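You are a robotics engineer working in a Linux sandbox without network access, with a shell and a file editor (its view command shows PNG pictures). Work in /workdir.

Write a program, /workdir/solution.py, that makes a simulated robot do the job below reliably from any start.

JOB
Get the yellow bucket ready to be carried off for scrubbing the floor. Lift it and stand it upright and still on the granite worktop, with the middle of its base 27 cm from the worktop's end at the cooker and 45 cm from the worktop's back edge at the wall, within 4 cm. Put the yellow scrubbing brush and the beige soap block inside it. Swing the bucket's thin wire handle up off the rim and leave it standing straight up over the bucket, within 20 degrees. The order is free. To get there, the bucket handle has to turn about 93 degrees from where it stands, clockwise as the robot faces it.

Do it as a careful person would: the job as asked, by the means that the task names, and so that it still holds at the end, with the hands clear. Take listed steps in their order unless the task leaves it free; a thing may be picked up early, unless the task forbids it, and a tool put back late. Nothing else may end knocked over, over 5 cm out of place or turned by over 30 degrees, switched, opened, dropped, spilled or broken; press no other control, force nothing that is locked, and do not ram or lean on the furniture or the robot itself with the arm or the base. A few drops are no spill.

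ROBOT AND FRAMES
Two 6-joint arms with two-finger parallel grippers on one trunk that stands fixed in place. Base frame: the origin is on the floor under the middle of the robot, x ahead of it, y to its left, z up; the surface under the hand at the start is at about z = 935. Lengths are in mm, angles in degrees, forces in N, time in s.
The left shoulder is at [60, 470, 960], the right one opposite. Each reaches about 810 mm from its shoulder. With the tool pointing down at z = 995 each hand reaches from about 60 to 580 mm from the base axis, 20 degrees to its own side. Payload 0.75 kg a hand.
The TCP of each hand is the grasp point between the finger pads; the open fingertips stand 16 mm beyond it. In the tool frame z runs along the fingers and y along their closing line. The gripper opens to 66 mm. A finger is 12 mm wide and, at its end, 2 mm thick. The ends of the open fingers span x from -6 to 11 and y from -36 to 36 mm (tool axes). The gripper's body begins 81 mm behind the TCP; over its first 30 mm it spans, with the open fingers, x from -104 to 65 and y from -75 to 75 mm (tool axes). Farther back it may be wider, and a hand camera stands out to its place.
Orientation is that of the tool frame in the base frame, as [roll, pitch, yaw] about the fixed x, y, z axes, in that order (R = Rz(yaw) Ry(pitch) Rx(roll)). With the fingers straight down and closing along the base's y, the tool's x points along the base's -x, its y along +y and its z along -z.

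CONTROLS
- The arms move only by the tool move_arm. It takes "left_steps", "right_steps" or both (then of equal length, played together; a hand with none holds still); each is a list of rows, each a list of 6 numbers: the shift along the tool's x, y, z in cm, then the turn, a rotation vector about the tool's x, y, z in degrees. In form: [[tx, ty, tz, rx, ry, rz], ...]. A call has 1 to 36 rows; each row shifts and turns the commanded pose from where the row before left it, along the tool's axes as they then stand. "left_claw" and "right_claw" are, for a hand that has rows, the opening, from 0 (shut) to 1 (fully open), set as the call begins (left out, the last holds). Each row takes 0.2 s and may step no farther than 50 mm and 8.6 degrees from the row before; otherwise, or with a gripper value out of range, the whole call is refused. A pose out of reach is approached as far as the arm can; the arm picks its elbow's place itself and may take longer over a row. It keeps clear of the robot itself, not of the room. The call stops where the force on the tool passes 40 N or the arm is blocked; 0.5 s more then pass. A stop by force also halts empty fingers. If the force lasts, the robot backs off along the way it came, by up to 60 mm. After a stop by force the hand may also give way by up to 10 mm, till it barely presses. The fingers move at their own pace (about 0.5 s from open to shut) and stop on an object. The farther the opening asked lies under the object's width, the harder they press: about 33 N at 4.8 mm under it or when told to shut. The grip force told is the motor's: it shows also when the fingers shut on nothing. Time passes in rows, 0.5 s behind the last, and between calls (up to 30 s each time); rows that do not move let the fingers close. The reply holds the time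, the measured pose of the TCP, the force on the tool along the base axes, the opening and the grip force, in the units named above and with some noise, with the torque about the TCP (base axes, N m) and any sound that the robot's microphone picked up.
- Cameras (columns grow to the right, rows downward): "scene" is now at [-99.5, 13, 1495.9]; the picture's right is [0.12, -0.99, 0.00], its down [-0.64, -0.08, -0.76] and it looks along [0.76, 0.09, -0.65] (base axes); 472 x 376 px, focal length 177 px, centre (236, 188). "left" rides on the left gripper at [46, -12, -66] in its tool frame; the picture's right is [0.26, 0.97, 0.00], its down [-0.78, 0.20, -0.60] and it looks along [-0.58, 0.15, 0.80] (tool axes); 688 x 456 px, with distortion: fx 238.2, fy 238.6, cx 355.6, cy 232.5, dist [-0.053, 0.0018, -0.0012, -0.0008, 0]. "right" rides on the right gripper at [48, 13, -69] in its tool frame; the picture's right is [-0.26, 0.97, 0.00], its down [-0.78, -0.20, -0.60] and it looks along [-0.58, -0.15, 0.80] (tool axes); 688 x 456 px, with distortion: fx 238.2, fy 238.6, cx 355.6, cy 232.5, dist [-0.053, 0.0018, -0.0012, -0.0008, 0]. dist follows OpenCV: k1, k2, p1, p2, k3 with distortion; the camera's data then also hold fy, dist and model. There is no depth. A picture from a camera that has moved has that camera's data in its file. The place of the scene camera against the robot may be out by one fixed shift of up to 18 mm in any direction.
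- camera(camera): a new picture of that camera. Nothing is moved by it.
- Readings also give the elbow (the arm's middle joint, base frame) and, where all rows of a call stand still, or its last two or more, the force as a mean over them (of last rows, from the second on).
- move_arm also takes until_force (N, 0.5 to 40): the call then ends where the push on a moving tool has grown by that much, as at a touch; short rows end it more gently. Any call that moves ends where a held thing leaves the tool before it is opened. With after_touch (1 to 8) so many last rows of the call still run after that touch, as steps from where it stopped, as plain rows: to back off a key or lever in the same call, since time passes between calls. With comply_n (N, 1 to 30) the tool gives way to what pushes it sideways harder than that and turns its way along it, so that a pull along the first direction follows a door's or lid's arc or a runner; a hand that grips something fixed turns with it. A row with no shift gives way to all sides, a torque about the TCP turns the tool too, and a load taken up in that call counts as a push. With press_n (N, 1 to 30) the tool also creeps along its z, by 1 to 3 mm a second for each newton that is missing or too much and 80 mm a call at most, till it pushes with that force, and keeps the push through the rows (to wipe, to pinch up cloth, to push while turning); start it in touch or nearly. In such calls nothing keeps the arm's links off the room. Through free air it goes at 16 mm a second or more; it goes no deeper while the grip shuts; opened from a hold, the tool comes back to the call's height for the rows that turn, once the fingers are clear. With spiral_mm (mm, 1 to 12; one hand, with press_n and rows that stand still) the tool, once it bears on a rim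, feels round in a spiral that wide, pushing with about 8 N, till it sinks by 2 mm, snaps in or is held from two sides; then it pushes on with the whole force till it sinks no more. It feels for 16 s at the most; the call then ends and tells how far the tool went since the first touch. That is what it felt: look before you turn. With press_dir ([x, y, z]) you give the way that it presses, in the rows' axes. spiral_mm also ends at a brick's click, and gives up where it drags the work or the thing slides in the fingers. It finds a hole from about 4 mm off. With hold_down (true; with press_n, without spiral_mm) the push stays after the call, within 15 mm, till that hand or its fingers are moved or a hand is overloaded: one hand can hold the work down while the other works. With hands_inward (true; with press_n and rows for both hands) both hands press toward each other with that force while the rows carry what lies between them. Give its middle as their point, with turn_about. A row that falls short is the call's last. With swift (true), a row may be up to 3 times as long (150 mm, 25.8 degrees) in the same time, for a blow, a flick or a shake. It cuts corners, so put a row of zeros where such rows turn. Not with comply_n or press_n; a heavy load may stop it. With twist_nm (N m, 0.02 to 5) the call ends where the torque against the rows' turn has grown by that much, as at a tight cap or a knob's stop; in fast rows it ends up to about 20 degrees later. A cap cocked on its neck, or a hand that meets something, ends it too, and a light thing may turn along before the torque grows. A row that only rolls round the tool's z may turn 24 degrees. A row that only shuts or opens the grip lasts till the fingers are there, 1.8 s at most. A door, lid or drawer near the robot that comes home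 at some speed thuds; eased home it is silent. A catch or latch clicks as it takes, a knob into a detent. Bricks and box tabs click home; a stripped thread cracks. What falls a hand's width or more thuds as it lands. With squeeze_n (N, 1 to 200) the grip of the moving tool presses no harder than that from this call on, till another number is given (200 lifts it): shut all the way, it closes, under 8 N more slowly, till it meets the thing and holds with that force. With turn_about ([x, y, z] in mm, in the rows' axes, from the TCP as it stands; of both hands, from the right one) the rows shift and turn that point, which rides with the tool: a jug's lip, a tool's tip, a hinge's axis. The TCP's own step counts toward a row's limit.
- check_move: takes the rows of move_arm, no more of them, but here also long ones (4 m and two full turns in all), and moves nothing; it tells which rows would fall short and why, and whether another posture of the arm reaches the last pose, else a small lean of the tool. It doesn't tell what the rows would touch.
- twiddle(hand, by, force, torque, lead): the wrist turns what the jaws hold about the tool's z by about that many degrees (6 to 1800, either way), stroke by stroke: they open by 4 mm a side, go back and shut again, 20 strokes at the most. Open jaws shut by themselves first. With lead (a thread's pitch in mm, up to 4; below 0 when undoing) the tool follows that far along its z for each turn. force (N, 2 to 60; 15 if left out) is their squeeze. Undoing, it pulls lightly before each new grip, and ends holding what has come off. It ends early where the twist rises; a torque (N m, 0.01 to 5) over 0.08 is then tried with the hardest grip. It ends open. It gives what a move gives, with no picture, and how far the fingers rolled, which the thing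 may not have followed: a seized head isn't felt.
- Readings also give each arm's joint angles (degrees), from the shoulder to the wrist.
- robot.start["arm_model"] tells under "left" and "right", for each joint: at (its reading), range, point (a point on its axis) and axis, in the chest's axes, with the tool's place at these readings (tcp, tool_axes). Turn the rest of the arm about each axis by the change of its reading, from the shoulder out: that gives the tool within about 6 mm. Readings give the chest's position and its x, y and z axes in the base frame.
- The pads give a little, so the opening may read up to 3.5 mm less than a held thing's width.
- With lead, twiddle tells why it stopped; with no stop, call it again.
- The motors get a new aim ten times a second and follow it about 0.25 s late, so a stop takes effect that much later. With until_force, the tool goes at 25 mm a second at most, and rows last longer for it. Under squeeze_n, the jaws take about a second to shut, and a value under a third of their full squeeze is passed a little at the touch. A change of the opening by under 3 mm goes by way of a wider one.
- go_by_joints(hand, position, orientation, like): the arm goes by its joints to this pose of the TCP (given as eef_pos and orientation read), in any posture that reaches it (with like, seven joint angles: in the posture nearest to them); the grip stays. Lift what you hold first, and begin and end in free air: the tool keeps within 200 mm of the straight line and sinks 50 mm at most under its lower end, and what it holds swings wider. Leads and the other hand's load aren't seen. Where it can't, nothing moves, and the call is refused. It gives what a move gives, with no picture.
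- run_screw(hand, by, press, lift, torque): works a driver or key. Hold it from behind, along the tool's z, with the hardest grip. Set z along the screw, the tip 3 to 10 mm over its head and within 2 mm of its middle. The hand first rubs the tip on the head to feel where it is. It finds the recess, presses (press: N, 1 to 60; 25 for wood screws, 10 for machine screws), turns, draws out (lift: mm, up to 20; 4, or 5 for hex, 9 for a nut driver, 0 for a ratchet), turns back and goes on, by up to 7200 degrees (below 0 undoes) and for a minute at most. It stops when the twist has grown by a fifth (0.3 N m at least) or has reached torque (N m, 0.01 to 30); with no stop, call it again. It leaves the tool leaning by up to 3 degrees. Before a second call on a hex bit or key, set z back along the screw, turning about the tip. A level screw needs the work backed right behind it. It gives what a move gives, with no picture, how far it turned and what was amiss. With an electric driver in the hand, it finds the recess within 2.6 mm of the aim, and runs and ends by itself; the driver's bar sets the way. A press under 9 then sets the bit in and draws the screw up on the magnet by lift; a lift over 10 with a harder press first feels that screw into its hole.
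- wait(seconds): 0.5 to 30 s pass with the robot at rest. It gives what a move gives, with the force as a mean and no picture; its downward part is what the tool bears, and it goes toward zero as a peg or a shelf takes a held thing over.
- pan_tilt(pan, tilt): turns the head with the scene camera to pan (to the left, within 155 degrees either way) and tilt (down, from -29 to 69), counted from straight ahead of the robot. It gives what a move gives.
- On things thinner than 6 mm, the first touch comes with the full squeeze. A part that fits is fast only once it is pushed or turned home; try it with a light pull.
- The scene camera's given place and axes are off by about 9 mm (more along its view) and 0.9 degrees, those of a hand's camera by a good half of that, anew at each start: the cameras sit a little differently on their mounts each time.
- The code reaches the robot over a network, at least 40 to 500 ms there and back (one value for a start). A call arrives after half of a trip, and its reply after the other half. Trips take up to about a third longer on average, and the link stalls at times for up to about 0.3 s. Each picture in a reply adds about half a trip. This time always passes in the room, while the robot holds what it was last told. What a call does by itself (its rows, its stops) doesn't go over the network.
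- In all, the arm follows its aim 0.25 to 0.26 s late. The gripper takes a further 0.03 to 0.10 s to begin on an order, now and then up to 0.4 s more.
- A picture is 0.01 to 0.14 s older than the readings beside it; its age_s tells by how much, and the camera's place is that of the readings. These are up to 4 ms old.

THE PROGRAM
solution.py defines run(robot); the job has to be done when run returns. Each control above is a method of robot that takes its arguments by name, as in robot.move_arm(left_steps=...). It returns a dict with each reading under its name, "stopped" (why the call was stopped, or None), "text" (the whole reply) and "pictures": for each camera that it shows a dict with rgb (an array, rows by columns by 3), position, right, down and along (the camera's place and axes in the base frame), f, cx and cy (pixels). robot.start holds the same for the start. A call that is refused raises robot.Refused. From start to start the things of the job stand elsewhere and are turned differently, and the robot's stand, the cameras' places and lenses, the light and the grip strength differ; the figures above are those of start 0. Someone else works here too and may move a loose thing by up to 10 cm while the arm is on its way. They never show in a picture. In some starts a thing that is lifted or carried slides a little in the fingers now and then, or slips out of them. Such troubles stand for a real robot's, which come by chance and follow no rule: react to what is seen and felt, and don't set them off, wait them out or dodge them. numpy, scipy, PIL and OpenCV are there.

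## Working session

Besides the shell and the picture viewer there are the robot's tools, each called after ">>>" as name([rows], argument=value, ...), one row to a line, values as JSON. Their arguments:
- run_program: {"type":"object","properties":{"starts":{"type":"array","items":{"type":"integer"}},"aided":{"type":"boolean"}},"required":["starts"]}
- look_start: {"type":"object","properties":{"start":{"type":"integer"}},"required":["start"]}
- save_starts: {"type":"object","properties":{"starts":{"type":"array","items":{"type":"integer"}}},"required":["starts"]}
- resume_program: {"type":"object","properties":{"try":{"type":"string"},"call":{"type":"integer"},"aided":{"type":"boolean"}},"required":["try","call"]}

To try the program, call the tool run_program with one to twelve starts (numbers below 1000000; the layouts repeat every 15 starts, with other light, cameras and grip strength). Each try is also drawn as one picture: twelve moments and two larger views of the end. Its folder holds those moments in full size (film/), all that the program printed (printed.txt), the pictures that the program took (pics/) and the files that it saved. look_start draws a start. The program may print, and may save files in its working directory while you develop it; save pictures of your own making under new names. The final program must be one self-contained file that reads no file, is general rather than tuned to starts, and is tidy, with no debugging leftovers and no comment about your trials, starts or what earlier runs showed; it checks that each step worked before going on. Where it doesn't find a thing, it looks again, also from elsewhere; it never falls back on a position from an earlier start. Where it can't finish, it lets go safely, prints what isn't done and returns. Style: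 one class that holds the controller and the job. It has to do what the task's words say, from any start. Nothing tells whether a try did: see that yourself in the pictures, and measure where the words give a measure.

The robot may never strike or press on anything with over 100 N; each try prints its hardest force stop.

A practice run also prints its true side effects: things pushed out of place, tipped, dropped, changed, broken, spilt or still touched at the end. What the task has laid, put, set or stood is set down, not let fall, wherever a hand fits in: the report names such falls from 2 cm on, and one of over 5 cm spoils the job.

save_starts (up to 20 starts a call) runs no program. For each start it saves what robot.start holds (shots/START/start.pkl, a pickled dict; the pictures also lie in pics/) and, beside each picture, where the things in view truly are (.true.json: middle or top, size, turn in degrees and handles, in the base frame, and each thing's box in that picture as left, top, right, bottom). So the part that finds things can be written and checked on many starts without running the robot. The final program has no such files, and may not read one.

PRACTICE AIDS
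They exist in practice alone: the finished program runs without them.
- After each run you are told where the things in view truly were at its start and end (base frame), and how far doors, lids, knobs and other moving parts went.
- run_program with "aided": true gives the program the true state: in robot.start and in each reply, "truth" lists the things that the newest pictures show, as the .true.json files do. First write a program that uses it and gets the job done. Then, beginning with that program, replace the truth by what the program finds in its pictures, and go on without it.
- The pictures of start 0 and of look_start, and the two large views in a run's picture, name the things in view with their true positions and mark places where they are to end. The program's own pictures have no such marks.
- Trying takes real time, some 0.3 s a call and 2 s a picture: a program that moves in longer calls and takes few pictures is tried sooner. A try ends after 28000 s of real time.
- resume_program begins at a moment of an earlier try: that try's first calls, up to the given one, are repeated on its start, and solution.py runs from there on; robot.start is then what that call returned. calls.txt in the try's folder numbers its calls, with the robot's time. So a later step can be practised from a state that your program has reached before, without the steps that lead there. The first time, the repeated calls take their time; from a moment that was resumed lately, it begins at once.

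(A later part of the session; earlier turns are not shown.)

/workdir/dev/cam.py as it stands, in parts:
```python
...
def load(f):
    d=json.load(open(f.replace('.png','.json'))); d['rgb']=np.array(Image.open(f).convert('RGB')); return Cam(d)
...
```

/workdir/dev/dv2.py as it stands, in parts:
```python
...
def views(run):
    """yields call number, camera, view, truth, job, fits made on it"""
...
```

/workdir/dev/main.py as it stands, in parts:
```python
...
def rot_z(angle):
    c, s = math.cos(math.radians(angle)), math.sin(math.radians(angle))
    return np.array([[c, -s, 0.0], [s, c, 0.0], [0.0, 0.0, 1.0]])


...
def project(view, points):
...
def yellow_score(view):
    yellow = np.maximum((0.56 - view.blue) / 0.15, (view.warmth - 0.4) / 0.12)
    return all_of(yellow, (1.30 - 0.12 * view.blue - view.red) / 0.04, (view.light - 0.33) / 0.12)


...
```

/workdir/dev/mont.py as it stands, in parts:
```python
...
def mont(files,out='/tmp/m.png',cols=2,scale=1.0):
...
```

```bash
cd /workdir/dev && sed -n 720,1070p main.py
```

```text
        """Nears the pose that aim gives along the fingers, correcting it by a look at each stop."""
        self.travel(hand, backed(self.levelled(hand, aim()), stops[0]), opening)
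        if self.look_closer(hand, thing) > 55.0:
            raise Trouble(f"the {thing.name} has been moved")
        for last, stop in zip(stops, stops[1:]):
            pose = self.levelled(hand, aim())
            self.move(hand, backed(pose, last), backed(pose, stop), step=15.0, within=2.0)
            if self.look_closer(hand, thing) > 15.0:
                raise Trouble(f"the {thing.name} has been moved")

    # Bringing the bucket within reach

    def unfitness(self, spot):
        """How badly a spot suits the loading: too far for the left arm, or too near the things to be picked."""
        near = sum(max(215.0 - apart(spot, thing.x), 0.0) ** 2 for thing in self.outside if thing.x is not None)
        return max(apart(spot, SHOULDER["left"]) - 490.0, 0.0) ** 2 / 900.0 + near / 400.0

    def loading_spot(self):
        spots = [np.array([self.front + x, y, TABLE]) for x in (100.0, 120.0, 140.0) for y in self.goal[1] + np.arange(-60.0, 200.0, 5.0)]
        return min(spots, key=lambda spot: self.unfitness(spot) + apart(spot, SHOULDER["right"]) / 200.0)

    @staticmethod
    def handle_astray(spot, side):
        return abs(wrap(side - azimuth_of(SHOULDER["left"][:2] - spot[:2])))

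    def is_staged(self, centre, side, spot):
        return self.unfitness(centre) < self.unfitness(spot) + 2.0 and self.handle_astray(centre, side) < 65.0

    def rim_grasps(self):
        """The grasps on the rim that a hand can make, each with how awkward it is."""
        centre, (handle, doubt) = self.bucket.x, self.handle_side()
        body = hand_points(56.0)
        body = body[body[:, 2] < -70.0]
        grasps = []
        for hand, side, lean, flip in itertools.product(SHOULDER, range(0, 360, 10), (-56, -50, -40, -25, 0, 25, 40, 50, 56), (-1, 1)):
            off, pose = abs(wrap(side - handle)), rim_pose(centre, side, lean, flip)
            poses = [backed(pose, 90.0), pose, raised(rim_pose(centre, side, lean, flip, DROOP), LIFT)]
            if off > 30.0 + doubt and ease(hand, *poses) > 4.0 and self.clearance(hand, poses, body) > 0.0:
                awkward = (lean / 40.0) ** 4 + 2.0 * (off < 105.0 + doubt) + 2.0 * (abs(off - 90.0) < 15.0) + (off > 160.0)
                grasps.append((awkward, hand, (side, lean, flip)))
        return grasps

    def plan_rim_carry(self, spot, grasps, margin):
        """The hand, its grasp, the turn and the way that bring the bucket nearest to how it is to stand."""
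        centre, handle = self.bucket.x[:3], self.handle_side()[0]
        places = [spot] + [np.array([self.front + 100.0, y, TABLE]) for y in np.arange(spot[1], self.goal[1] - 140.0, -30.0)[:5]]
        ends = [(abs(turn) / 40.0 + max(self.handle_astray(place, handle + turn) - 30.0, 0.0) / 6.0 + apart(place, spot) / 8.0
                 + 6.0 * (not self.is_staged(place, handle + turn, spot)), at_height(place - self.surveyed, 0.0), turn)
                for place in places for turn in range(-120, 121, 10)]
        for (_, hand, grasp), (_, shift, turn) in sorted(itertools.product(grasps, ends), key=lambda pair: pair[0][0] + pair[1][0]):
            def pose_at(share):
                return self.levelled(hand, rim_pose(centre + shift * share, grasp[0] + turn * share, *grasp[1:], DROOP))

            if ease(hand, raised(pose_at(1.0), LIFT)) > margin:
                way = [pose_at(share) for share in np.linspace(0.0, 1.0, 9)]
                if ease(hand, *[raised(pose, LIFT) for pose in way], way[-1], backed(way[-1], 60.0)) > margin:
                    return hand, grasp, turn, way
        raise Trouble("no hand can carry the bucket by its rim")

    def carry_by_rim(self):
        spot = self.loading_spot()
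        hand, grasp, _, _ = self.plan_rim_carry(spot, self.rim_grasps(), 4.0)
        try:
            self.close_in(hand, self.bucket, lambda: rim_pose(self.bucket.x, *grasp), (90.0, 50.0), 56.0)
            if abs(wrap(grasp[0] - self.handle_side()[0])) < 25.0:
                raise Trouble("the handle's grip lies where the rim was to be taken")
            _, _, turn, way = self.plan_rim_carry(spot, [(0.0, hand, grasp)], -4.0)
            pose = self.levelled(hand, rim_pose(self.bucket.x, *grasp))
            self.move(hand, backed(pose, 50.0), pose, step=12.0, within=3.0)
            if self.grip(hand, 0.0) < 2.0:
                raise Trouble("the fingers missed the rim")
            self.carry(hand, way)
            self.note_turn(turn)
        finally:
            self.grip(hand, 56.0)
            self.back_off(hand, 70.0, 20.0)

    def carry(self, hand, way):
        """Lifts the bucket a little, takes it over the poses of the way and sets it down, also if that is cut short."""
        try:
            self.move(hand, raised(way[0], LIFT), step=10.0)
            self.move(hand, *[raised(pose, LIFT) for pose in way], step=15.0, turn=4.0)
        finally:
            if self.opening(hand) > 2.0:
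                self.move(hand, (at_height(self.meant[hand][0], way[0][0][2] - 3.0), self.meant[hand][1]), step=6.0)

    # Loading the bucket

    @staticmethod
    def grasp_pose(thing, heading, lean, sideways):
        heading += wrap(thing.x[3] - heading, 180.0)
        axes = tool(heading, lean, sideways)
        return thing.x[:3] + UP * thing.grasp - way_to(heading) * 8.0 * math.sin(math.radians(lean)), axes

    def plan_pick(self, thing):
        points, plans = hand_points(FULLY_OPEN), []
        for style in itertools.product(thing.x[3] + np.array([0.0, 180.0]), range(0, 46, 5), range(-40, 41, 5)):
            pose = self.grasp_pose(thing, *style)
            poses = [backed(pose, 80.0), raised(pose, 50.0), pose]
            margin = ease("left", *poses)
            if margin > 2.0:
                gap = self.clearance("left", poses, points[points[:, 2] < 0.0], ignore=thing)
                cost = abs(style[1] - 15.0) * 0.2 + abs(style[2]) * thing.sideways - min(margin, 10.0) * 0.6 - min(gap, 20.0) * 0.5
                plans += [(cost, *style)] * int(gap > 0.0)
        if not plans:
            raise Awkward(f"the hand cannot get at the {thing.name}")
        return min(plans)[1:]

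    def lookout(self, spot):
        """A pose in which the left hand's fingers, and so its camera, point at a spot from a little way off, or None."""
        heading = azimuth_of(spot[:2] - SHOULDER["left"][:2])
        for back, lean in itertools.product((150.0, 190.0, 230.0, 300.0), range(15, 70, 5)):
            pose = backed((at_height(spot, TABLE + 40.0), tool(heading, lean)), back)
            if ease("left", pose) > 5.0 and self.clearance("left", [pose], hand_points(FULLY_OPEN)) > 25.0:
                return pose
        return None

    def seek(self, thing):
        """Finds a thing with the left hand's camera: where the head saw it, else all over the worktop."""
        spots = [np.array([self.front + x, self.goal[1] + y]) for y in (300.0, 150.0, 450.0, 0.0) for x in (300.0, 130.0)]
        for spot in spots if thing.x is None else [thing.x[:2]] + spots:
            pose = self.lookout(spot)
            if pose is not None:
                self.travel("left", pose, FULLY_OPEN)
                view = self.look("left")
                guesses = self.search(view, thing, spot - 150.0, spot + 150.0)
                found = self.fit(view, thing, [np.r_[guess[:4], self.tilt["left"]] for guess in guesses])
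                if found is not None and found.quality > 0.6:
                    thing.x, self.tilt["left"] = found.x, found.x[4:]
                    return
        raise Trouble(f"the {thing.name} is not to be found")

    def pick(self, thing):
        """Takes hold of a thing. Returns the hand's lean forwards and sideways."""
        self.seek(thing)
        style = self.plan_pick(thing)
        try:
            self.close_in("left", thing, lambda: self.grasp_pose(thing, *style), (80.0, 35.0, 0.0), FULLY_OPEN)
            if abs(self.grip("left", 0.0) - thing.width + 2.0) > 7.0:
                raise Trouble(f"the fingers missed the {thing.name}")
        except Trouble:
            self.grip("left", FULLY_OPEN)
            self.back_off("left", 80.0)
            raise
        p, axes = self.grasp_pose(thing, *style)
        self.load = [(part @ rot_z(thing.x[3]).T + thing.x[:3] - p) @ axes for part in thing.parts + [thing.feet] if len(part)]
        self.held = thing
        return style[1:]

    def plan_way_in(self, thing, lean, sideways):
        """Poses from over the rim down to where the held thing rests on the floor or on what is there already."""
        centre = self.bucket.x
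        ahead = azimuth_of(centre[:2] - SHOULDER["left"][:2])
        held, points = np.vstack(self.load), hand_points(min(thing.width + 15.0, FULLY_OPEN))

        def best_pose(height, tip_below, rolls):
            options = []
            for tip, roll in itertools.product(range(tip_below - 20, tip_below + 21, 5), rolls):
                axes = tool(ahead, lean + tip, sideways * roll)
                turned = held @ axes.T
                middle = np.r_[(turned.min(0) + turned.max(0))[:2] / 2, turned[:, 2].min()]
                for forward, left in itertools.product(range(-24, 25, 4), (-8, 0, 8)):
                    pose = centre[:3] + height * UP - middle + rot_z(ahead) @ [forward, left, 0.0], axes
                    margin = ease("left", pose)
                    if margin > 2.0:
                        room = gap_in_bucket(centre, arm_points("left", pose, points)), gap_in_bucket(centre, turned + pose[0])
                        cost = abs(tip - tip_below) * 0.3 + (1.0 - roll) * abs(sideways) * 0.1 + math.hypot(forward, left) * 0.03
                        options.append((cost - min(room[0], 16.0) - min(room[1], 14.0) * 1.5 - min(margin, 8.0), tip, roll, pose))
            if not options:
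                raise Awkward("the hand cannot reach into the bucket")
            return min(options, key=lambda option: option[0])[1:]

        way, tip, rolls = [], 0, (1.0, 0.5, 0.0)
        for height in np.linspace(FLOOR + (8.0 if thing is self.soap else 36.0), RIM + 25.0, 7):
            tip, roll, pose = best_pose(height, tip, rolls)
            way, rolls = [pose] + way, (roll,)
        return way

    def look_into_bucket(self):
        ahead = azimuth_of(self.bucket.x[:2] - SHOULDER["left"][:2])
        self.travel("left", (at_height(self.bucket.x, TABLE + RIM + 60.0) - 60.0 * way_to(ahead), tool(ahead, 30.0)), FULLY_OPEN)
        self.look_closer("left", self.bucket)

    def check_bucket(self):
        """Makes sure from the head that the bucket still stands where it was surveyed."""
        found = self.fit(self.look("scene"), self.bucket, [np.r_[self.surveyed, self.bucket.x[3], 0.0, 0.0]])
        if found is None or apart(found.x, self.surveyed) > 12.0:
            raise Trouble("the bucket has been moved")

    def lower_in(self, thing, style):
        way = [self.levelled("left", pose) for pose in self.plan_way_in(thing, *style)]
        self.travel("left", way[0])
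        self.check_bucket()
        try:
            self.move("left", *way[:2], step=15.0, turn=4.0, within=4.0)
            self.move("left", *way[2:], step=10.0, turn=4.0)
            if self.opening("left") < 3.0:
                raise Trouble(f"the {thing.name} has slipped out")
            self.let_go(thing.width + 15.0)
            self.outside.remove(thing)
        finally:
            self.move("left", *[pose for pose in way[:0:-1] if pose[0][2] > self.meant["left"][0][2]], way[0], step=20.0, turn=5.0)

    def let_go(self, opening):
        self.grip("left", opening)
        self.load, self.held = [], None

    def stow(self, thing):
        """Puts a thing in the bucket, or back where it lay if that is cut short."""
        self.look_into_bucket()
        tilt = self.tilt["left"]
        style = self.pick(thing)
        place, self.tilt["left"] = self.meant["left"], tilt
        try:
            self.move("left", raised(place, 50.0), step=12.0)
            self.lower_in(thing, style)
        finally:
            if self.held and self.opening("left") > 3.0:
                self.travel("left", raised(place, 50.0))
                self.move("left", place, step=8.0)
                self.let_go(FULLY_OPEN)
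                self.back_off("left", 80.0)
            elif self.held and apart(self.meant["left"][0], self.bucket.x) < 80.0:
                self.outside.remove(thing)
            self.load, self.held = [], None

    # The handle

    def swing(self, skew, flip):
        """The poses in which the lower finger gets under the handle's grip and lifts it till it stands."""
        centre, side, on_pad = self.bucket.x, self.bucket.x[3], FULLY_OPEN / 2 - GRIP_RADIUS
        under = handle_pose(centre, side, HANDLE_AT_REST, 50.0, skew, flip, 0.0, on_pad - 13.0)
        return [under] + [handle_pose(centre, side, angle, 50.0 + max(70.0 - angle, 0.0) * 0.3, skew, flip,
                                      11.0 + min(HANDLE_AT_REST - angle, 40.0) / 8.0, on_pad)
                          for angle in np.linspace(HANDLE_AT_REST, 0.0, 13)]

    def plan_swing(self):
        plans = []
        for skew, flip in itertools.product(range(-35, 36, 5), (-1, 1)):
            way = self.swing(skew, flip)
            margin = min(ease("left", backed(way[0], 80.0), *way), self.plan_haul(self.bucket.x[3], skew, flip)[0])
            plans += [(abs(skew) / 5.0 - min(margin, 12.0), skew, flip)] * int(margin > 1.0)
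        if not plans:
            raise Awkward("the hand cannot get under the handle")
        return min(plans)[1:]

    def plan_haul(self, side, skew, flip):
        """The ease, the turn and the poses of the hand that holds the standing handle on its way to the goal."""
        centre, shift, plans = self.bucket.x[:3], self.goal - self.surveyed, []
        for turn in range(-80, 81, 10):
            way = [handle_pose(centre + shift * share, side + turn * share, 0.0, 80.0, skew, flip, 22.0, 0.0)
                   for share in np.linspace(0.0, 1.0, 5)]
            plans.append((ease("left", *[raised(pose, LIFT) for pose in way], backed(way[-1], 80.0)), turn, way))
        return max(plans, key=lambda plan: min(plan[0], 12.0) - abs(plan[1]) / 10.0)

    def fit_grip(self):
        """Corrects the bucket's place and turn by the resting handle's grip, white against the wall."""
        view, grip = self.look("left"), grip_parts(HANDLE_AT_REST)
        score = white_score(view) * view.free * covered(view, as_seen(view, self.bucket.parts, self.bucket.x), 0)
        found = fit_outline(view, score, lambda x: as_seen(view, grip, x), self.bucket.x, [3, 3, 4, 8, 0.01, 0.01], (24, 14, 8, 4))
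        if found.quality < 0.4:
            raise Trouble("the handle's grip is not where it was")
        self.bucket.x = found.x

    def raise_handle(self):
        """Swings the handle up on the lower finger, and goes on to carry the bucket by it."""
        skew, flip = self.plan_swing()
        try:
            self.close_in("left", self.bucket, lambda: self.swing(skew, flip)[0], (80.0, 40.0), FULLY_OPEN)
            under = self.levelled("left", self.swing(skew, flip)[0])
            self.move("left", backed(under, 40.0), under, step=10.0, within=2.0)
            self.fit_grip()
            way = [self.levelled("left", pose) for pose in self.swing(skew, flip)]
            self.move("left", *way[:2], step=5.0, within=2.0)
            self.handle_angle = 0.0
            self.move("left", *way[2:], step=7.0)
            self.haul(self.bucket.x[3], 0.0, skew, flip)
        finally:
            self.grip("left", FULLY_OPEN)
            self.back_off("left", 90.0)

    def haul(self, side, angle, skew, flip):
        """Pinches the standing handle's grip, sets it upright and carries the bucket to the goal."""
        _, turn, way = self.plan_haul(side, skew, flip)
        grasp = handle_pose(self.bucket.x, side, angle, 80.0, skew, flip, 22.0, 0.0)
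        self.move("left", self.levelled("left", grasp), step=7.0, within=2.0)
        if abs(self.grip("left", 0.0) - 2.0 * GRIP_RADIUS) > 8.0:
            raise Trouble("the fingers missed the handle's grip")
        way = [self.levelled("left", pose) for pose in way]
        self.move("left", way[0], step=7.0)
        self.carry("left", way)
        self.note_turn(turn)

    def carry_by_handle(self):
        """Takes the standing handle anew, to put it or the bucket right."""
        styles = itertools.product(self.bucket.x[3] + np.array([0.0, 180.0]), range(-35, 36, 5), (-1, 1))
        side, skew, flip = max(styles, key=lambda style: min(self.plan_haul(*style)[0], 12.0) - abs(style[1]) / 5.0)
        angle = self.handle_angle * math.cos(math.radians(side - self.bucket.x[3]))
        try:
            self.close_in("left", self.bucket, lambda: handle_pose(self.bucket.x, side, angle, 80.0, skew, flip, 22.0, 0.0),
                          (110.0, 80.0), FULLY_OPEN)
            self.haul(side, angle, skew, flip)
        finally:
            self.grip("left", FULLY_OPEN)
            self.back_off("left", 90.0)

    # The job

    def undone(self, share):
        """What is not done, judged with a share of the tolerances."""
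        left = [f"the {thing.name} is not in the bucket" for thing in self.outside]
        if self.handle_angle is None or abs(self.handle_angle) > share * HANDLE_TOLERANCE:
            left.append("the handle does not stand upright")
        if self.surveyed is None or apart(self.surveyed, self.goal) > share * PLACE_TOLERANCE:
            left.append("the bucket is not at its place")
        return left

    def take_step(self):
        if len(self.outside) == 2 and not self.is_staged(self.bucket.x, self.bucket.x[3], self.loading_spot()):
            return self.carry_by_rim()
        try:
            if self.outside:
                self.stow(self.outside[0])
            elif self.handle_angle is None:
                self.raise_handle()
            else:
                self.carry_by_handle()
        except Awkward:
            self.go_home()
            self.survey()
            self.carry_by_rim()

    def work(self):
        self.look("scene")
        self.look("left")
        for steps_left in range(MOST_STEPS, -1, -1):
            try:
                self.go_home()
                self.survey()
                if not self.undone(0.55) or not steps_left:
                    break
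                self.take_step()
            except (Trouble, self.robot.Refused) as trouble:
                print("Trying again:", trouble)
        print("Not done: " + "; ".join(self.undone(1.0)) if self.undone(1.0) else "The bucket stands ready.")


def run(robot):
    BucketJob(robot).work()
```

```bash
cd /workdir/dev && cat harness.py build.sh ed.py tr.sh; cat dv2.py h2.py mont.py; ls; ls ..; ls ../tries 2>/dev/null | tail -20
```

```text
import pickle, traceback, re
np.set_printoptions(precision=0, suppress=True, linewidth=200)
class Spy:
    def __init__(s,robot):
        s._r=robot; s.start=robot.start; s.Refused=robot.Refused; s.log=[('start',{},robot.start)]; s.truth={}; s._t(robot.start); s.n=0; s.out=[]; s.fits=[]
    def _t(s,rep):
        for t in rep.get('truth') or []: s.truth[t['name']]=t
    def __getattr__(s,n):
        f=getattr(s._r,n)
        def g(**k):
            rep=f(**k); s.n+=1; s._t(rep); s.log.append((n,k,rep))
            if n=='move_arm':
                h='left' if 'left_steps' in k else 'right'
                s.say(f"{h[0]}{len(k[h+'_steps'])} {np.array(rep[h+'_eef_pos'])} e={np.array(rep[h+'_eef_pos'])-s.job.meant[h][0]} w={rep[h+'_gripper_width']} {(rep['stopped'] or '')[:70]}{s.changes()}")
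            return rep
        return g
    def state(s):
        ex=''; T=s.truth
        for n,k in (('bucket','B'),('soap block','S'),('scrubbing brush','R')):
            if n in T: ex+=f" {k}{[int(v) for v in T[n]['centre']]}y{T[n]['yaw']:.0f}t{T[n]['tilt']:.0f}".replace(', ',',')
        if 'bucket handle' in T: ex+=f" H{T['bucket handle']['now']:.0f}"
        return ex
    def changes(s):
        now=s.state().split(); old=s.__dict__.get('old',[]); s.old=now; return ' '.join(w for w in now if w not in old)
    def say(s,t): s.out.append(re.sub(r'\.(?=[ \]])|np.float64|array','',re.sub(r' +',' ',f"#{s.n} {t}")).replace('[ ','['))
class Traced(BucketJob):
    def fit(s,view,thing,guesses):
        r=super().fit(view,thing,guesses); t=s.robot.truth.get({'soap':'soap block','brush':'scrubbing brush'}.get(thing.name,thing.name))
        if r is not None: s.robot.fits.append((s.robot.n,thing.name,r.x.copy(),view.eye,view.tcp))
        if r is None: s.robot.say(f"fit {thing.name} none")
        elif t: s.robot.say(f"fit {thing.name} {'hand' if view.by_hand else 'scene'} q{r.quality:.2f} err={r.x[:3]-[*t['centre'][:2],949]} yaw {wrap(r.x[3]-t['yaw']+90*(thing is s.bucket),180 if thing is s.soap else 360):.0f} tilt {r.x[4:]}")
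        else: s.robot.say(f"fit {thing.name} q{r.quality:.2f} {r.x}")
        return r
for _n in [n for n in vars(BucketJob) if n.startswith('plan_') or n in ('carry_by_rim','stow','raise_handle','carry_by_handle','survey','fit_grip')]:
    def _w(n):
        def f(s,*a,**k):
            if not n.startswith('plan_') and n not in ('survey','fit_grip'): s.robot.say(f"{n} {[getattr(v,'name',v) for v in a]}")
            try: r=getattr(BucketJob,n)(s,*a,**k)
            except Trouble as t: s.robot.say(f"TROUBLE in {n}: {t}"); raise
            if n.startswith('plan_') and n not in ('plan_way_in','plan_haul'): s.robot.say(f"{n} -> "+re.sub(r'(\.\d)\d+',r'\1',str(r[:3])))
            if n=='survey': s.robot.say(f"goal {s.goal[:2]} bucket {s.bucket.x[:2]} handle {np.array(s.handle_side())} angle {s.handle_angle}")
            if n=='fit_grip': s.robot.say(f"grip -> {s.bucket.x}")
            return r
        return f
    setattr(Traced,_n,_w(_n))
def run(robot):
    robot=Spy(robot); robot.job=Traced(robot)
    try: robot.job.work()
    except Exception: robot.say(traceback.format_exc()); print(traceback.format_exc()[-600:])
    finally:
        robot.say(f"mounts {[(m.x,round(float(m.quality),2)) for m in robot.job.mount.values()]}")
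        pickle.dump(robot.log,open('log.pkl','wb')); pickle.dump(robot.fits,open('fits.pkl','wb')); open('trace.txt','w').write('\n'.join(robot.out)+'\n')
        print(robot.state())
cd /workdir/dev; if [ "$1" = final ]; then cp main.py ../solution.py; else cat main.py harness.py > ../solution.py; fi; python -m py_compile ../solution.py
s=open('/workdir/dev/main.py').read()
def rep(a,b):
    global s
    assert s.count(a)>=1,a
    s=s.replace(a,b)
def cut(a,b,new):
    global s
    i=s.index(a); j=s.index(b,i); s=s[:i]+new+s[j:]
def save(): open('/workdir/dev/main.py','w').write(s)
# tr.sh run first last : condensed trace
cut -c1-${4:-140} /workdir/runs/$1*/trace.txt | grep -v "^#[0-9]* [lr][0-9]* .*w=[0-9.]* $" | grep -v "fit .* scene q" | uniq | sed -n "$2,$3p"
exec(open('/workdir/dev/main.py').read())
import pickle, json, sys, glob
from PIL import Image
from mont import mont
np.set_printoptions(precision=1, suppress=True, linewidth=200)
def overlay(view,parts,score=None,k=1,reach=4,im=None):
    if im is None: im=cv2.resize(view.rgb.astype(np.uint8),None,fx=k,fy=k,interpolation=cv2.INTER_CUBIC)
    m=match_outline(view,score if score is not None else np.zeros(view.rgb.shape[:2],np.float32),parts,reach,200)
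    for p,o,s in zip(m.pixels,m.offset,m.seen):
        if np.abs(p).max()<3000: cv2.circle(im,tuple((((p+.5)*k-.5)*8).astype(int)),7,(0,0,255) if abs(o)<2.5 else (255,0,0) if s else (0,255,255),-1,cv2.LINE_AA,3)
    return im
class Fake:
    def __init__(s,start): s.start=start
    def camera(s,camera): return s.rep
def views(run):
    """yields call number, camera, view, truth, job, fits made on it"""
    d=glob.glob(f'/workdir/runs/{run}*')[0]
    L=pickle.load(open(d+'/log.pkl','rb')); F=pickle.load(open(d+'/fits.pkl','rb')); T={}
    j=BucketJob(Fake(L[0][2]))
    for n,(name,k,rep) in enumerate(L):
        if 'left_eef_pos' in rep: j.reading=rep; j.meant={h:j.pose(h) for h in SHOULDER}
        for t in rep.get('truth') or []: T[t['name']]=t
        if name=='camera':
            j.robot.rep=rep; yield n,k['camera'],j.look(k['camera']),dict(T),j,{f[1]:f[2] for f in F if f[0]==n}
def grip_parts_at(angle):
    c=np.vstack([ring(r,z,16) for r,z in ((5.5,-30),(7,-28.5),(7,28.5),(5.5,30))])[:,[0,2,1]]
    return [(c+[0,0,HANDLE_RADIUS])@rot_y(angle).T+[0,0,PIVOT-TABLE]]
exec(open('dv2.py').read())
run,name,calls=sys.argv[1],sys.argv[2],[int(a) for a in sys.argv[3:]]
ims=[]
for n,c,v,T,j,F in views(run):
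    if n in calls:
        th=getattr(j,name); x=F.get(name); sc=th.score(v)*v.free
        im=overlay(v,as_seen(v,th.parts,x),sc) if x is not None else v.rgb.astype(np.uint8)
        ims.append((im,np.dstack([((sc+1)*127).astype(np.uint8)]*3)))
    if n>=max(calls): break
mont([a[0][:340,130:580] for a in ims]+[a[1][:340,130:580] for a in ims],cols=len(ims))
import sys
from PIL import Image, ImageDraw
def mont(files,out='/tmp/m.png',cols=2,scale=1.0):
    ims=[Image.open(f).convert('RGB') if isinstance(f,str) else Image.fromarray(f) for f in files]
    w=int(max(i.width for i in ims)*scale); h=int(max(i.height for i in ims)*scale)
    W=Image.new('RGB',(w*cols,h*((len(ims)+cols-1)//cols)))
    for k,(i,f) in enumerate(zip(ims,files)):
        i=i.resize((int(i.width*scale),int(i.height*scale)),Image.BICUBIC)
        if isinstance(f,str): ImageDraw.Draw(i).text((3,3),f.split('/')[-1],fill=(0,255,255))
        W.paste(i,((k%cols)*w,(k//cols)*h))
    W.save(out)
if __name__=='__main__':
    mont(sys.argv[3:],cols=int(sys.argv[1]),scale=float(sys.argv[2]))
a1.py
a2.py
a3.py
a4.py
a5.py
a6.py
b1.py
b2.py
build.sh
c1.py
c2.py
c3.py
c4.py
c5.py
c6.py
c7.py
c8.py
c9.py
cam.py
devtools.py
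dv.py
dv2.py
e1.py
e2.py
e3.py
e4.py
e5.py
ed.py
g1.py
g2.py
g3.py
h1.py
h2.py
harness.py
lib0.py
main.py
main_v1.py
main_v2.py
mont.py
motion.py
p1.py
p2.py
tr.sh
vision.py
__pycache__
dev
pics
runs
shots
solution.py
start0
```

```bash
cd /workdir/dev; ls ../runs; ls ../runs/013_start9*
```

```text
002_start7
003_start0
004_start0
004_start16
005_start0
006_start7
007_start0
008_start0
009_start0
010_start0
011_start0
012_start3
012_start9
013_start2
013_start3
013_start4
013_start9
calls.txt
film
film.png
fits.pkl
log.pkl
pics
printed.txt
solution.py
trace.txt
```

```bash
cd /workdir/dev && bash tr.sh 013_start9 1 140 150
```

```text
#3 goal [508 53] bucket [465 -78] handle [-101 7] angle None
#3 carry_by_rim []
#3 plan_rim_carry -> ('right', (310, 40, -1), -60)
#4 r10 [499 -195 1214] e=[-0 -1 -1] w=55.9 B[464,-80,1055]y-8t0 S[441,295,968]y-79t0 R[660,317,991]y-172t0 H93
#5 fit bucket hand q0.84 err=[4 -6 0] yaw -4 tilt [-3 -2]
#7 fit bucket hand q0.80 err=[-3 -10 5] yaw 1 tilt [-3 -1]
#7 plan_rim_carry -> ('right', (310, 40, -1), -50)
#9 r4 [535 -163 1150] e=[1 -0 0] w=15.6 B[462,-76,1055]y-8t0
#10 r4 [534 -164 1182] e=[-0 -2 -3] w=13.8 B[464,-82,1080]y-8t4
#11 r17 [431 -50 1180] e=[-0 2 -5] w=13.5 B[452,57,1084]y-59t5 H90
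#12 r7 [429 -52 1148] e=[-2 -1 1] w=13.3 B[453,61,1060]y-59t3
#13 r4 [429 -51 1147] e=[-2 -0 0] w=56.4 B[458,60,1055]y-59t0 H93
#16 goal [507 51] bucket [459 61] handle [-151 4] angle None
#16 carry_by_rim []
#16 plan_rim_carry -> ('left', (100, -25, 1), -40)
#18 fit bucket hand q0.67 err=[3 3 2] yaw 0 tilt [-2 -0]
#21 fit bucket hand q0.64 err=[4 4 -2] yaw -3 tilt [-2 0]
#21 plan_rim_carry -> ('left', (100, -25, 1), -40)
#23 l4 [449 168 1146] e=[-1 1 3] w=3.6 B[472,67,1056]y-50t1
#24 l4 [451 165 1175] e=[1 -0 -4] w=3.4 B[474,56,1097]y-51t5
#25 l17 [503 181 1180] e=[1 2 1] w=3.4 B[452,81,1106]y-91t6
#26 l7 [504 182 1137] e=[2 3 -4] w=3.4 B[454,81,1064]y-90t6
#27 l4 [503 181 1139] e=[1 2 -2] w=55.6 B[448,75,1055]y-89t0
#30 goal [507 53] bucket [450 75] handle [178 4] angle None
#30 stow ['soap']
#32 fit bucket hand q0.77 err=[5 1 1] yaw -4 tilt [-3 -0]
#34 fit soap hand q0.94 err=[6 -1 -5] yaw -3 tilt [-3 -0]
#34 plan_pick -> ((278.3), 15, 0)
#36 fit soap hand q0.84 err=[1 -3 -6] yaw -4 tilt [-3 -0]
#38 fit soap hand q0.83 err=[1 -2 -5] yaw -4 tilt [-3 -0]
#41 fit soap hand q0.77 err=[1 -2 -5] yaw -4 tilt [-3 -0]
#42 l4 [445 294 971] e=[3 -1 -0] w=52.0 S[445,295,968]y-79t0
#43 l5 [443 295 1018] e=[1 0 -3] w=52.0 S[443,297,994]y-80t0
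#44 l35 [442 83 1224] e=[-2 -2 -3] w=52.0 S[446,78,1202]y-44t24
#46 l4 [438 87 1185] e=[-0 -3 0] w=52.0 S[439,85,1162]y-44t14
#47 l24 [448 79 995] e=[-1 -1 8] w=52.0 S[444,80,971]y-43t0
#51 goal [507 51] bucket [450 75] handle [180 4] angle None
#51 stow ['brush']
#53 fit bucket hand q0.71 err=[5 1 0] yaw -1 tilt [-3 -0]
#55 fit brush hand q0.71 err=[3 -0 -2] yaw -2 tilt [-3 -1]
#55 plan_pick -> ((365.5), 35, 0)
#57 fit brush hand q0.60 err=[3 -1 0] yaw -1 tilt [-3 -1]
#61 fit brush hand q0.60 err=[-0 -2 1] yaw 1 tilt [-4 -1]
#61 fit brush hand q0.66 err=[-48 -6 -3] yaw 0 tilt [-0 -0]
#63 TROUBLE in stow: the brush has been moved
#65 goal [507 51] bucket [450 75] handle [-179 4] angle None
#65 stow ['brush']
#67 fit bucket hand q0.75 err=[5 1 1] yaw -4 tilt [-3 -0]
#69 fit brush hand q0.70 err=[2 0 -1] yaw -2 tilt [-3 -1]
#69 plan_pick -> ((365.9), 35, 0)
#71 fit brush hand q0.58 err=[3 -1 1] yaw -1 tilt [-3 -1]
#74 fit brush hand q0.63 err=[-1 -2 1] yaw 1 tilt [-4 -1]
#76 fit brush hand q0.55 err=[0 -3 1] yaw 1 tilt [-4 -1]
#78 l5 [655 314 1076] e=[0 0 -0] w=0.0 stopped in row 5 (left hand): the held thing left the tool; the commanR[657,318,991]y-168t0
#78 TROUBLE in stow: stopped in row 5 (left hand): the held thing left the tool; the commanded pose is now the measured one
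#80 goal [507 53] bucket [450 75] handle [-179 4] angle None
#80 stow ['brush']
#82 fit bucket hand q0.76 err=[4 1 1] yaw -1 tilt [-3 0]
#84 fit brush hand q0.70 err=[3 -1 -3] yaw -2 tilt [-3 -0]
#84 plan_pick -> ((370.1), 35, 0)
#86 fit brush hand q0.54 err=[3 -2 0] yaw -1 tilt [-3 -1]
#90 fit brush hand q0.60 err=[-0 -3 1] yaw 1 tilt [-4 -1]
#92 fit brush hand q0.54 err=[-0 -3 2] yaw 2 tilt [-4 -1]
#92 fit brush hand q0.55 err=[16 4 -1] yaw -178 tilt [-1 -0]
#94 TROUBLE in stow: the brush has been moved
#96 goal [507 51] bucket [450 75] handle [-179 3] angle None
#96 stow ['brush']
#98 fit bucket hand q0.77 err=[5 1 1] yaw -2 tilt [-3 -0]
#100 fit brush hand q0.75 err=[3 -0 -2] yaw -2 tilt [-3 -1]
#100 plan_pick -> ((369.8), 35, 0)
#102 fit brush hand q0.60 err=[2 -1 1] yaw -1 tilt [-3 -1]
#102 fit brush hand q0.64 err=[0 3 2] yaw -0 tilt [-0 -0]
#105 fit brush hand q0.57 err=[-2 -1 1] yaw 1 tilt [-2 -0]
#105 fit brush hand q0.58 err=[16 3 -0] yaw -179 tilt [-1 -0]
#107 TROUBLE in stow: the brush has been moved
#109 goal [507 51] bucket [450 75] handle [-179 3] angle None
#109 stow ['brush']
#111 fit bucket hand q0.78 err=[5 1 1] yaw -0 tilt [-3 -0]
#113 fit brush hand q0.76 err=[3 -0 -2] yaw -2 tilt [-3 -1]
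#113 plan_pick -> ((369.9), 35, 0)
#115 fit brush hand q0.61 err=[3 -2 1] yaw -0 tilt [-3 -1]
#120 fit brush hand q0.63 err=[-0 -3 1] yaw 1 tilt [-4 -1]
#124 fit brush hand q0.53 err=[-0 -3 1] yaw 2 tilt [-4 -1]
#124 fit brush hand q0.54 err=[16 3 -1] yaw -178 tilt [-1 -0]
#126 TROUBLE in stow: the brush has been moved
#128 goal [507 53] bucket [450 75] handle [-179 3] angle None
#128 stow ['brush']
#130 fit bucket hand q0.74 err=[5 1 0] yaw -1 tilt [-3 -0]
#132 fit brush hand q0.72 err=[3 -0 -2] yaw -2 tilt [-3 -1]
#132 plan_pick -> ((370.1), 35, 0)
#134 fit brush hand q0.59 err=[2 -2 1] yaw -0 tilt [-3 -1]
#139 fit brush hand q0.58 err=[-0 -3 2] yaw 1 tilt [-4 -1]
#144 fit brush hand q0.52 err=[-1 -4 2] yaw 2 tilt [-4 -1]
#144 fit brush hand q0.54 err=[17 4 -1] yaw -178 tilt [-0 0]
#146 TROUBLE in stow: the brush has been moved
#148 goal [507 53] bucket [450 75] handle [-179 3] angle None
#148 stow ['brush']
#150 fit bucket hand q0.76 err=[5 0 0] yaw 1 tilt [-3 0]
#152 fit brush hand q0.75 err=[2 0 -2] yaw -2 tilt [-3 -0]
#152 plan_pick -> ((370.2), 35, 0)
#154 fit brush hand q0.53 err=[2 -1 0] yaw -0 tilt [-3 -1]
#158 fit brush hand q0.67 err=[-1 -3 1] yaw 1 tilt [-4 -1]
#160 fit brush hand q0.53 err=[-1 -4 2] yaw 2 tilt [-4 -1]
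#161 l4 [654 313 1027] e=[2 -0 0] w=25.2 R[658,318,991]y-168t0
#162 l5 [653 314 1074] e=[1 -0 -3] w=25.2 R[657,317,1038]y-169t1
#163 l18 [420 105 1280] e=[-4 2 6] w=25.2 R[425,99,1251]y132t11
#165 l4 [435 88 1241] e=[-3 -1 6] w=25.2 R[439,84,1211]y132t5
#166 l2 [439 90 1231] e=[-0 0 -4] w=25.2 R[441,86,1201]y132t4
#167 l2 [438 89 1239] e=[-0 -0 4] w=25.2 R[441,84,1209]y132t5
#168 l2 [439 88 1232] e=[0 -2 -4] w=25.2 R[442,84,1201]y132t5
#169 l19 [458 68 1084] e=[-0 -2 2] w=25.2 R[453,71,1052]y133t15
#170 l4 [458 68 1084] e=[-0 -2 2] w=42.1 R[448,74,1032]y132t0
#173 goal [507 51] bucket [450 75] handle [-179 3] angle None
#173 raise_handle []
#173 plan_swing -> (5, 1)
#175 fit bucket hand q0.65 err=[-0 -5 5] yaw 0 tilt [-3 2]
#178 fit bucket hand q0.70 err=[-2 -4 3] yaw -0 tilt [-3 3]
#180 grip -> [444 73 959 -181 -3 3]
#181 l6 [338 74 1173] e=[-2 -1 2] w=66.0 B[449,75,1055]y-88t0 R[448,73,1032]y132t0 H92
#183 l36 [452 75 1297] e=[0 2 1] w=66.0 R[449,73,1032]y132t0 H-10
#184 l4 [451 76 1271] e=[1 4 1] w=66.0 H-93
#188 TROUBLE in raise_handle: the fingers missed the handle's grip
#190 goal [508 51] bucket [450 75] handle [6 31] angle None
#190 raise_handle []
#190 TROUBLE in plan_swing: the hand cannot get under the handle
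#190 TROUBLE in raise_handle: the hand cannot get under the handle
#191 goal [507 51] bucket [451 75] handle [5 29] angle None
#191 carry_by_rim []
#191 plan_rim_carry -> ('left', (150, 40, -1), 100)
#193 fit bucket hand q0.70 err=[5 3 1] yaw -177 tilt [-4 0]
#197 fit bucket hand q0.78 err=[5 7 -4] yaw -178 tilt [-2 1]
#197 plan_rim_carry -> ('left', (150, 40, -1), 100)
#199 l4 [359 126 1141] e=[-0 -0 -2] w=6.2 B[450,74,1056]y-88t1 R[450,72,1033]y132t1
#200 l4 [363 124 1167] e=[2 -1 -12] w=5.7 B[453,80,1077]y-85t3 R[452,78,1054]y136t3
#201 l33 [415 60 1170] e=[-3 -4 -9] w=5.7 B[444,160,1072]y14t2 R[445,161,1049]y-126t2
#202 l7 [414 63 1149] e=[-5 -1 9] w=5.2 B[445,166,1055]y14t0 R[446,167,1032]y-126t0
#206 goal [507 53] bucket [446 165] handle [108 7] angle None
#206 mounts [(([1., -0., -6]), 0.69), (([1., 1., 3]), 0.67)]
```

```bash
cd /workdir/dev && python h2.py 013_start9 brush 55 57 76
```

```text
(no output)
```

View /tmp/m.png

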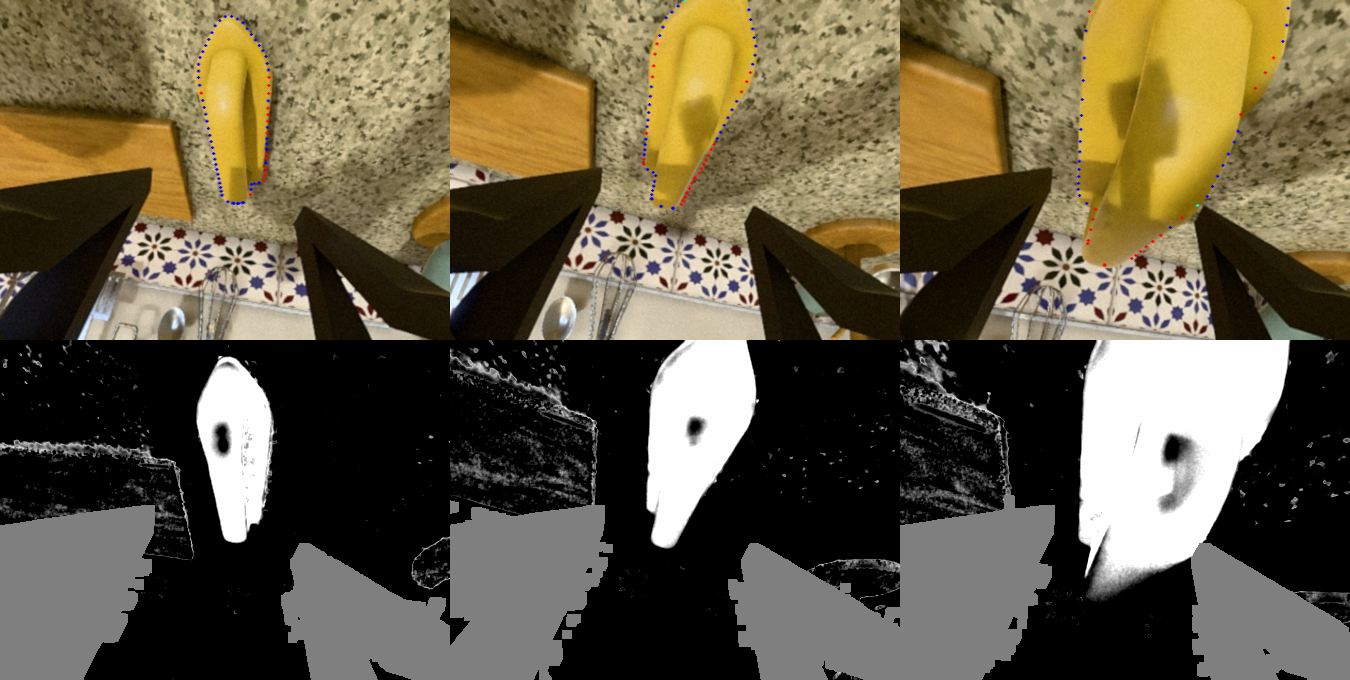

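```bash
cd /workdir/dev && cat > k1.py <<'EOF'
exec(open('dv2.py').read())
out=[]
for run in ['011_start0','012_start3','012_start9','013_start2','013_start3','013_start4','013_start9','010_start0']:
    try:
        cnt=0
        for n,c,v,T,j,F in views(run):
            if c!='scene' and 'scrubbing brush' in T and T['scrubbing brush']['centre'][2]<995 and T['scrubbing brush']['tilt']<3:
                t=T['scrubbing brush']; x=np.r_[t['centre'][:2],949,t['yaw'],0,0]
                px=project(v,x[:3]+[0,0,40])
                d=np.linalg.norm(v.eye-x[:3])
                if 0<px[0]<688 and 0<px[1]<300 and d<400:
                    sc=(yellow_score(v)*v.free).astype(np.float16)
                    w=SimpleNamespace(**{k:getattr(v,k) for k in ('by_hand','eye','tcp','axes','focal','centre','dist')}); w.rgb=v.rgb.astype(np.uint8)
                    out.append((run,n,w,sc,x,F.get('brush'),F.get('bucket'),F.get('soap'),T.get('bucket'))); cnt+=1
        print(run,cnt)
    except Exception as e: print(run,'ERR',e)
pickle.dump(out,open('/tmp/brushviews.pkl','wb'))
EOF
time python k1.py; python - <<'EOF'
import json,glob
t=json.load(open(sorted(glob.glob('/workdir/shots/0/*scene*.true.json')+glob.glob('/workdir/shots/0/pics/*scene*.true.json'))[0]))
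for a in t if isinstance(t,list) else t.values():
    if any(k in str(a) for k in ('brush','soap','bucket')): print(a)
EOF
```

```text
011_start0 6
012_start3 24
012_start9 0
013_start2 11
013_start3 5
013_start4 31
013_start9 28
010_start0 16
[{'name': 'bucket', 'centre': [470.0, -140.0, 1055.0], 'size': [224.0, 221.0, 212.0], 'yaw': 180.0, 'tilt': 0, 'foot_top_z': [949.0, 1161.0], 'box': [264, 149, 329, 218]}, {'name': 'far worktop', 'top': [510.0, 170.0, 949.0], 'size': [720.0, 320.0], 'yaw': -90.0}, {'name': 'scrubbing brush', 'centre': [575.0, 287.0, 991.0], 'size': [163.0, 63.0, 84.0], 'yaw': 91.0, 'tilt': 0, 'foot_top_z': [949.0, 1033.0], 'handles': [[575.0, 277.0, 1024.0]], 'box': [182, 168, 215, 186]}, {'name': 'soap block', 'centre': [439.0, 344.0, 968.0], 'size': [85.0, 55.0, 38.0], 'yaw': -25.0, 'tilt': 0, 'foot_top_z': [949.0, 987.0], 'box': [166, 187, 189, 207]}, {'name': 'bucket handle', 'centre': [470.0, -34.0, 1139.0], 'handles': [[470.0, -23.0, 1139.0]], 'moves': 'turns', 'axis': [-1.0, 0.0, 0.0], 'pivot': [470.0, -140.0, 1145.0], 'now': 93.0, 'shut_open': [93.0, -93.0], 'box': [261, 160, 299, 186]}, {'name': 'front left burner knob', 'centre': [318.0, -473.0, 832.0], 'handles': [[309.0, -473.0, 832.0]], 'moves': 'turns', 'axis': [1.0, 0.0, 0.0], 'pivot': [329.0, -473.0, 832.0], 'now': 0.0, 'shut_open': [0.0, 180.0], 'box': [360, 252, 374, 263]}, {'name': 'back left burner knob', 'centre': [318.0, -545.0, 832.0], 'handles': [[309.0, -545.0, 832.0]], 'moves': 'turns', 'axis': [1.0, 0.0, 0.0], 'pivot': [329.0, -545.0, 832.0], 'now': 0.0, 'shut_open': [0.0, 180.0], 'box': [379, 254, 393, 266]}, {'name': 'oven dial', 'centre': [318.0, -340.0, 832.0], 'handles': [[309.0, -340.0, 832.0]], 'moves': 'turns', 'axis': [1.0, 0.0, 0.0], 'pivot': [329.0, -340.0, 832.0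], 'now': 0.0, 'shut_open': [0.0, 240.0], 'box': [326, 248, 339, 260]}, {'name': 'middle burner knob', 'centre': [318.0, -618.0, 832.0], 'handles': [[309.0, -618.0, 832.0]], 'moves': 'turns', 'axis': [1.0, 0.0, 0.0], 'pivot': [329.0, -618.0, 832.0], 'now': 0.0, 'shut_open': [0.0, 180.0], 'box': [398, 256, 414, 268]}, {'name': 'cooker glass lid', 'centre': [542.0, -675.0, 940.0], 'handles': [[330.0, -675.0, 925.0]], 'moves': 'turns', 'axis': [0.0, 1.0, 0.0], 'pivot': [880.0, -675.0, 950.0], 'now': -0.0, 'shut_open': [0.0, 90.0], 'box': [307, 159, 472, 256]}, {'name': 'oven light button', 'centre': [323.0, -750.0, 850.0], 'handles': [[321.0, -750.0, 850.0]], 'moves': 'slides', 'axis': [1.0, 0.0, 0.0], 'now': -0.0, 'shut_open': [0.0, 3.0]}]
real	0m4.074s
user	0m3.495s
sys	0m0.752s
```

```bash
cd /workdir/dev && cat > k2.py <<'EOF'
exec(open('dv2.py').read())
V=pickle.load(open('/tmp/brushviews.pkl','rb'))
# choose views; drop near-duplicates
use=[]
for run,n,v,sc,x,fx,fb,fs,tb in V:
    if fx is None: continue
    rel=rot_z(x[3]).T@(v.eye-x[:3])
    if any(u[0]==run and np.linalg.norm(u[5]-rel)<6 for u in use): continue
    use.append((run,n,v,sc.astype(np.float32),x,rel,fx))
print(len(use))
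ims=[]
for run,n,v,sc,x,rel,fx in use:
    px=project(v,x[:3]+[0,0,45]); d=np.linalg.norm(v.eye-x[:3]-[0,0,45]); r=int(min(238*110/d,220))
    im=cv2.getRectSubPix(v.rgb,(2*r,2*r),tuple(map(float,px))); im=cv2.resize(im,(200,200),interpolation=cv2.INTER_AREA)
    cv2.putText(im,f"{run[:3]}s{run[-1]} {n}",(2,12),0,0.4,(255,0,255)); ims.append(im)
mont(ims,cols=8)
pickle.dump(use,open('/tmp/use.pkl','wb'))
EOF
python k2.py
```

```text
33
```

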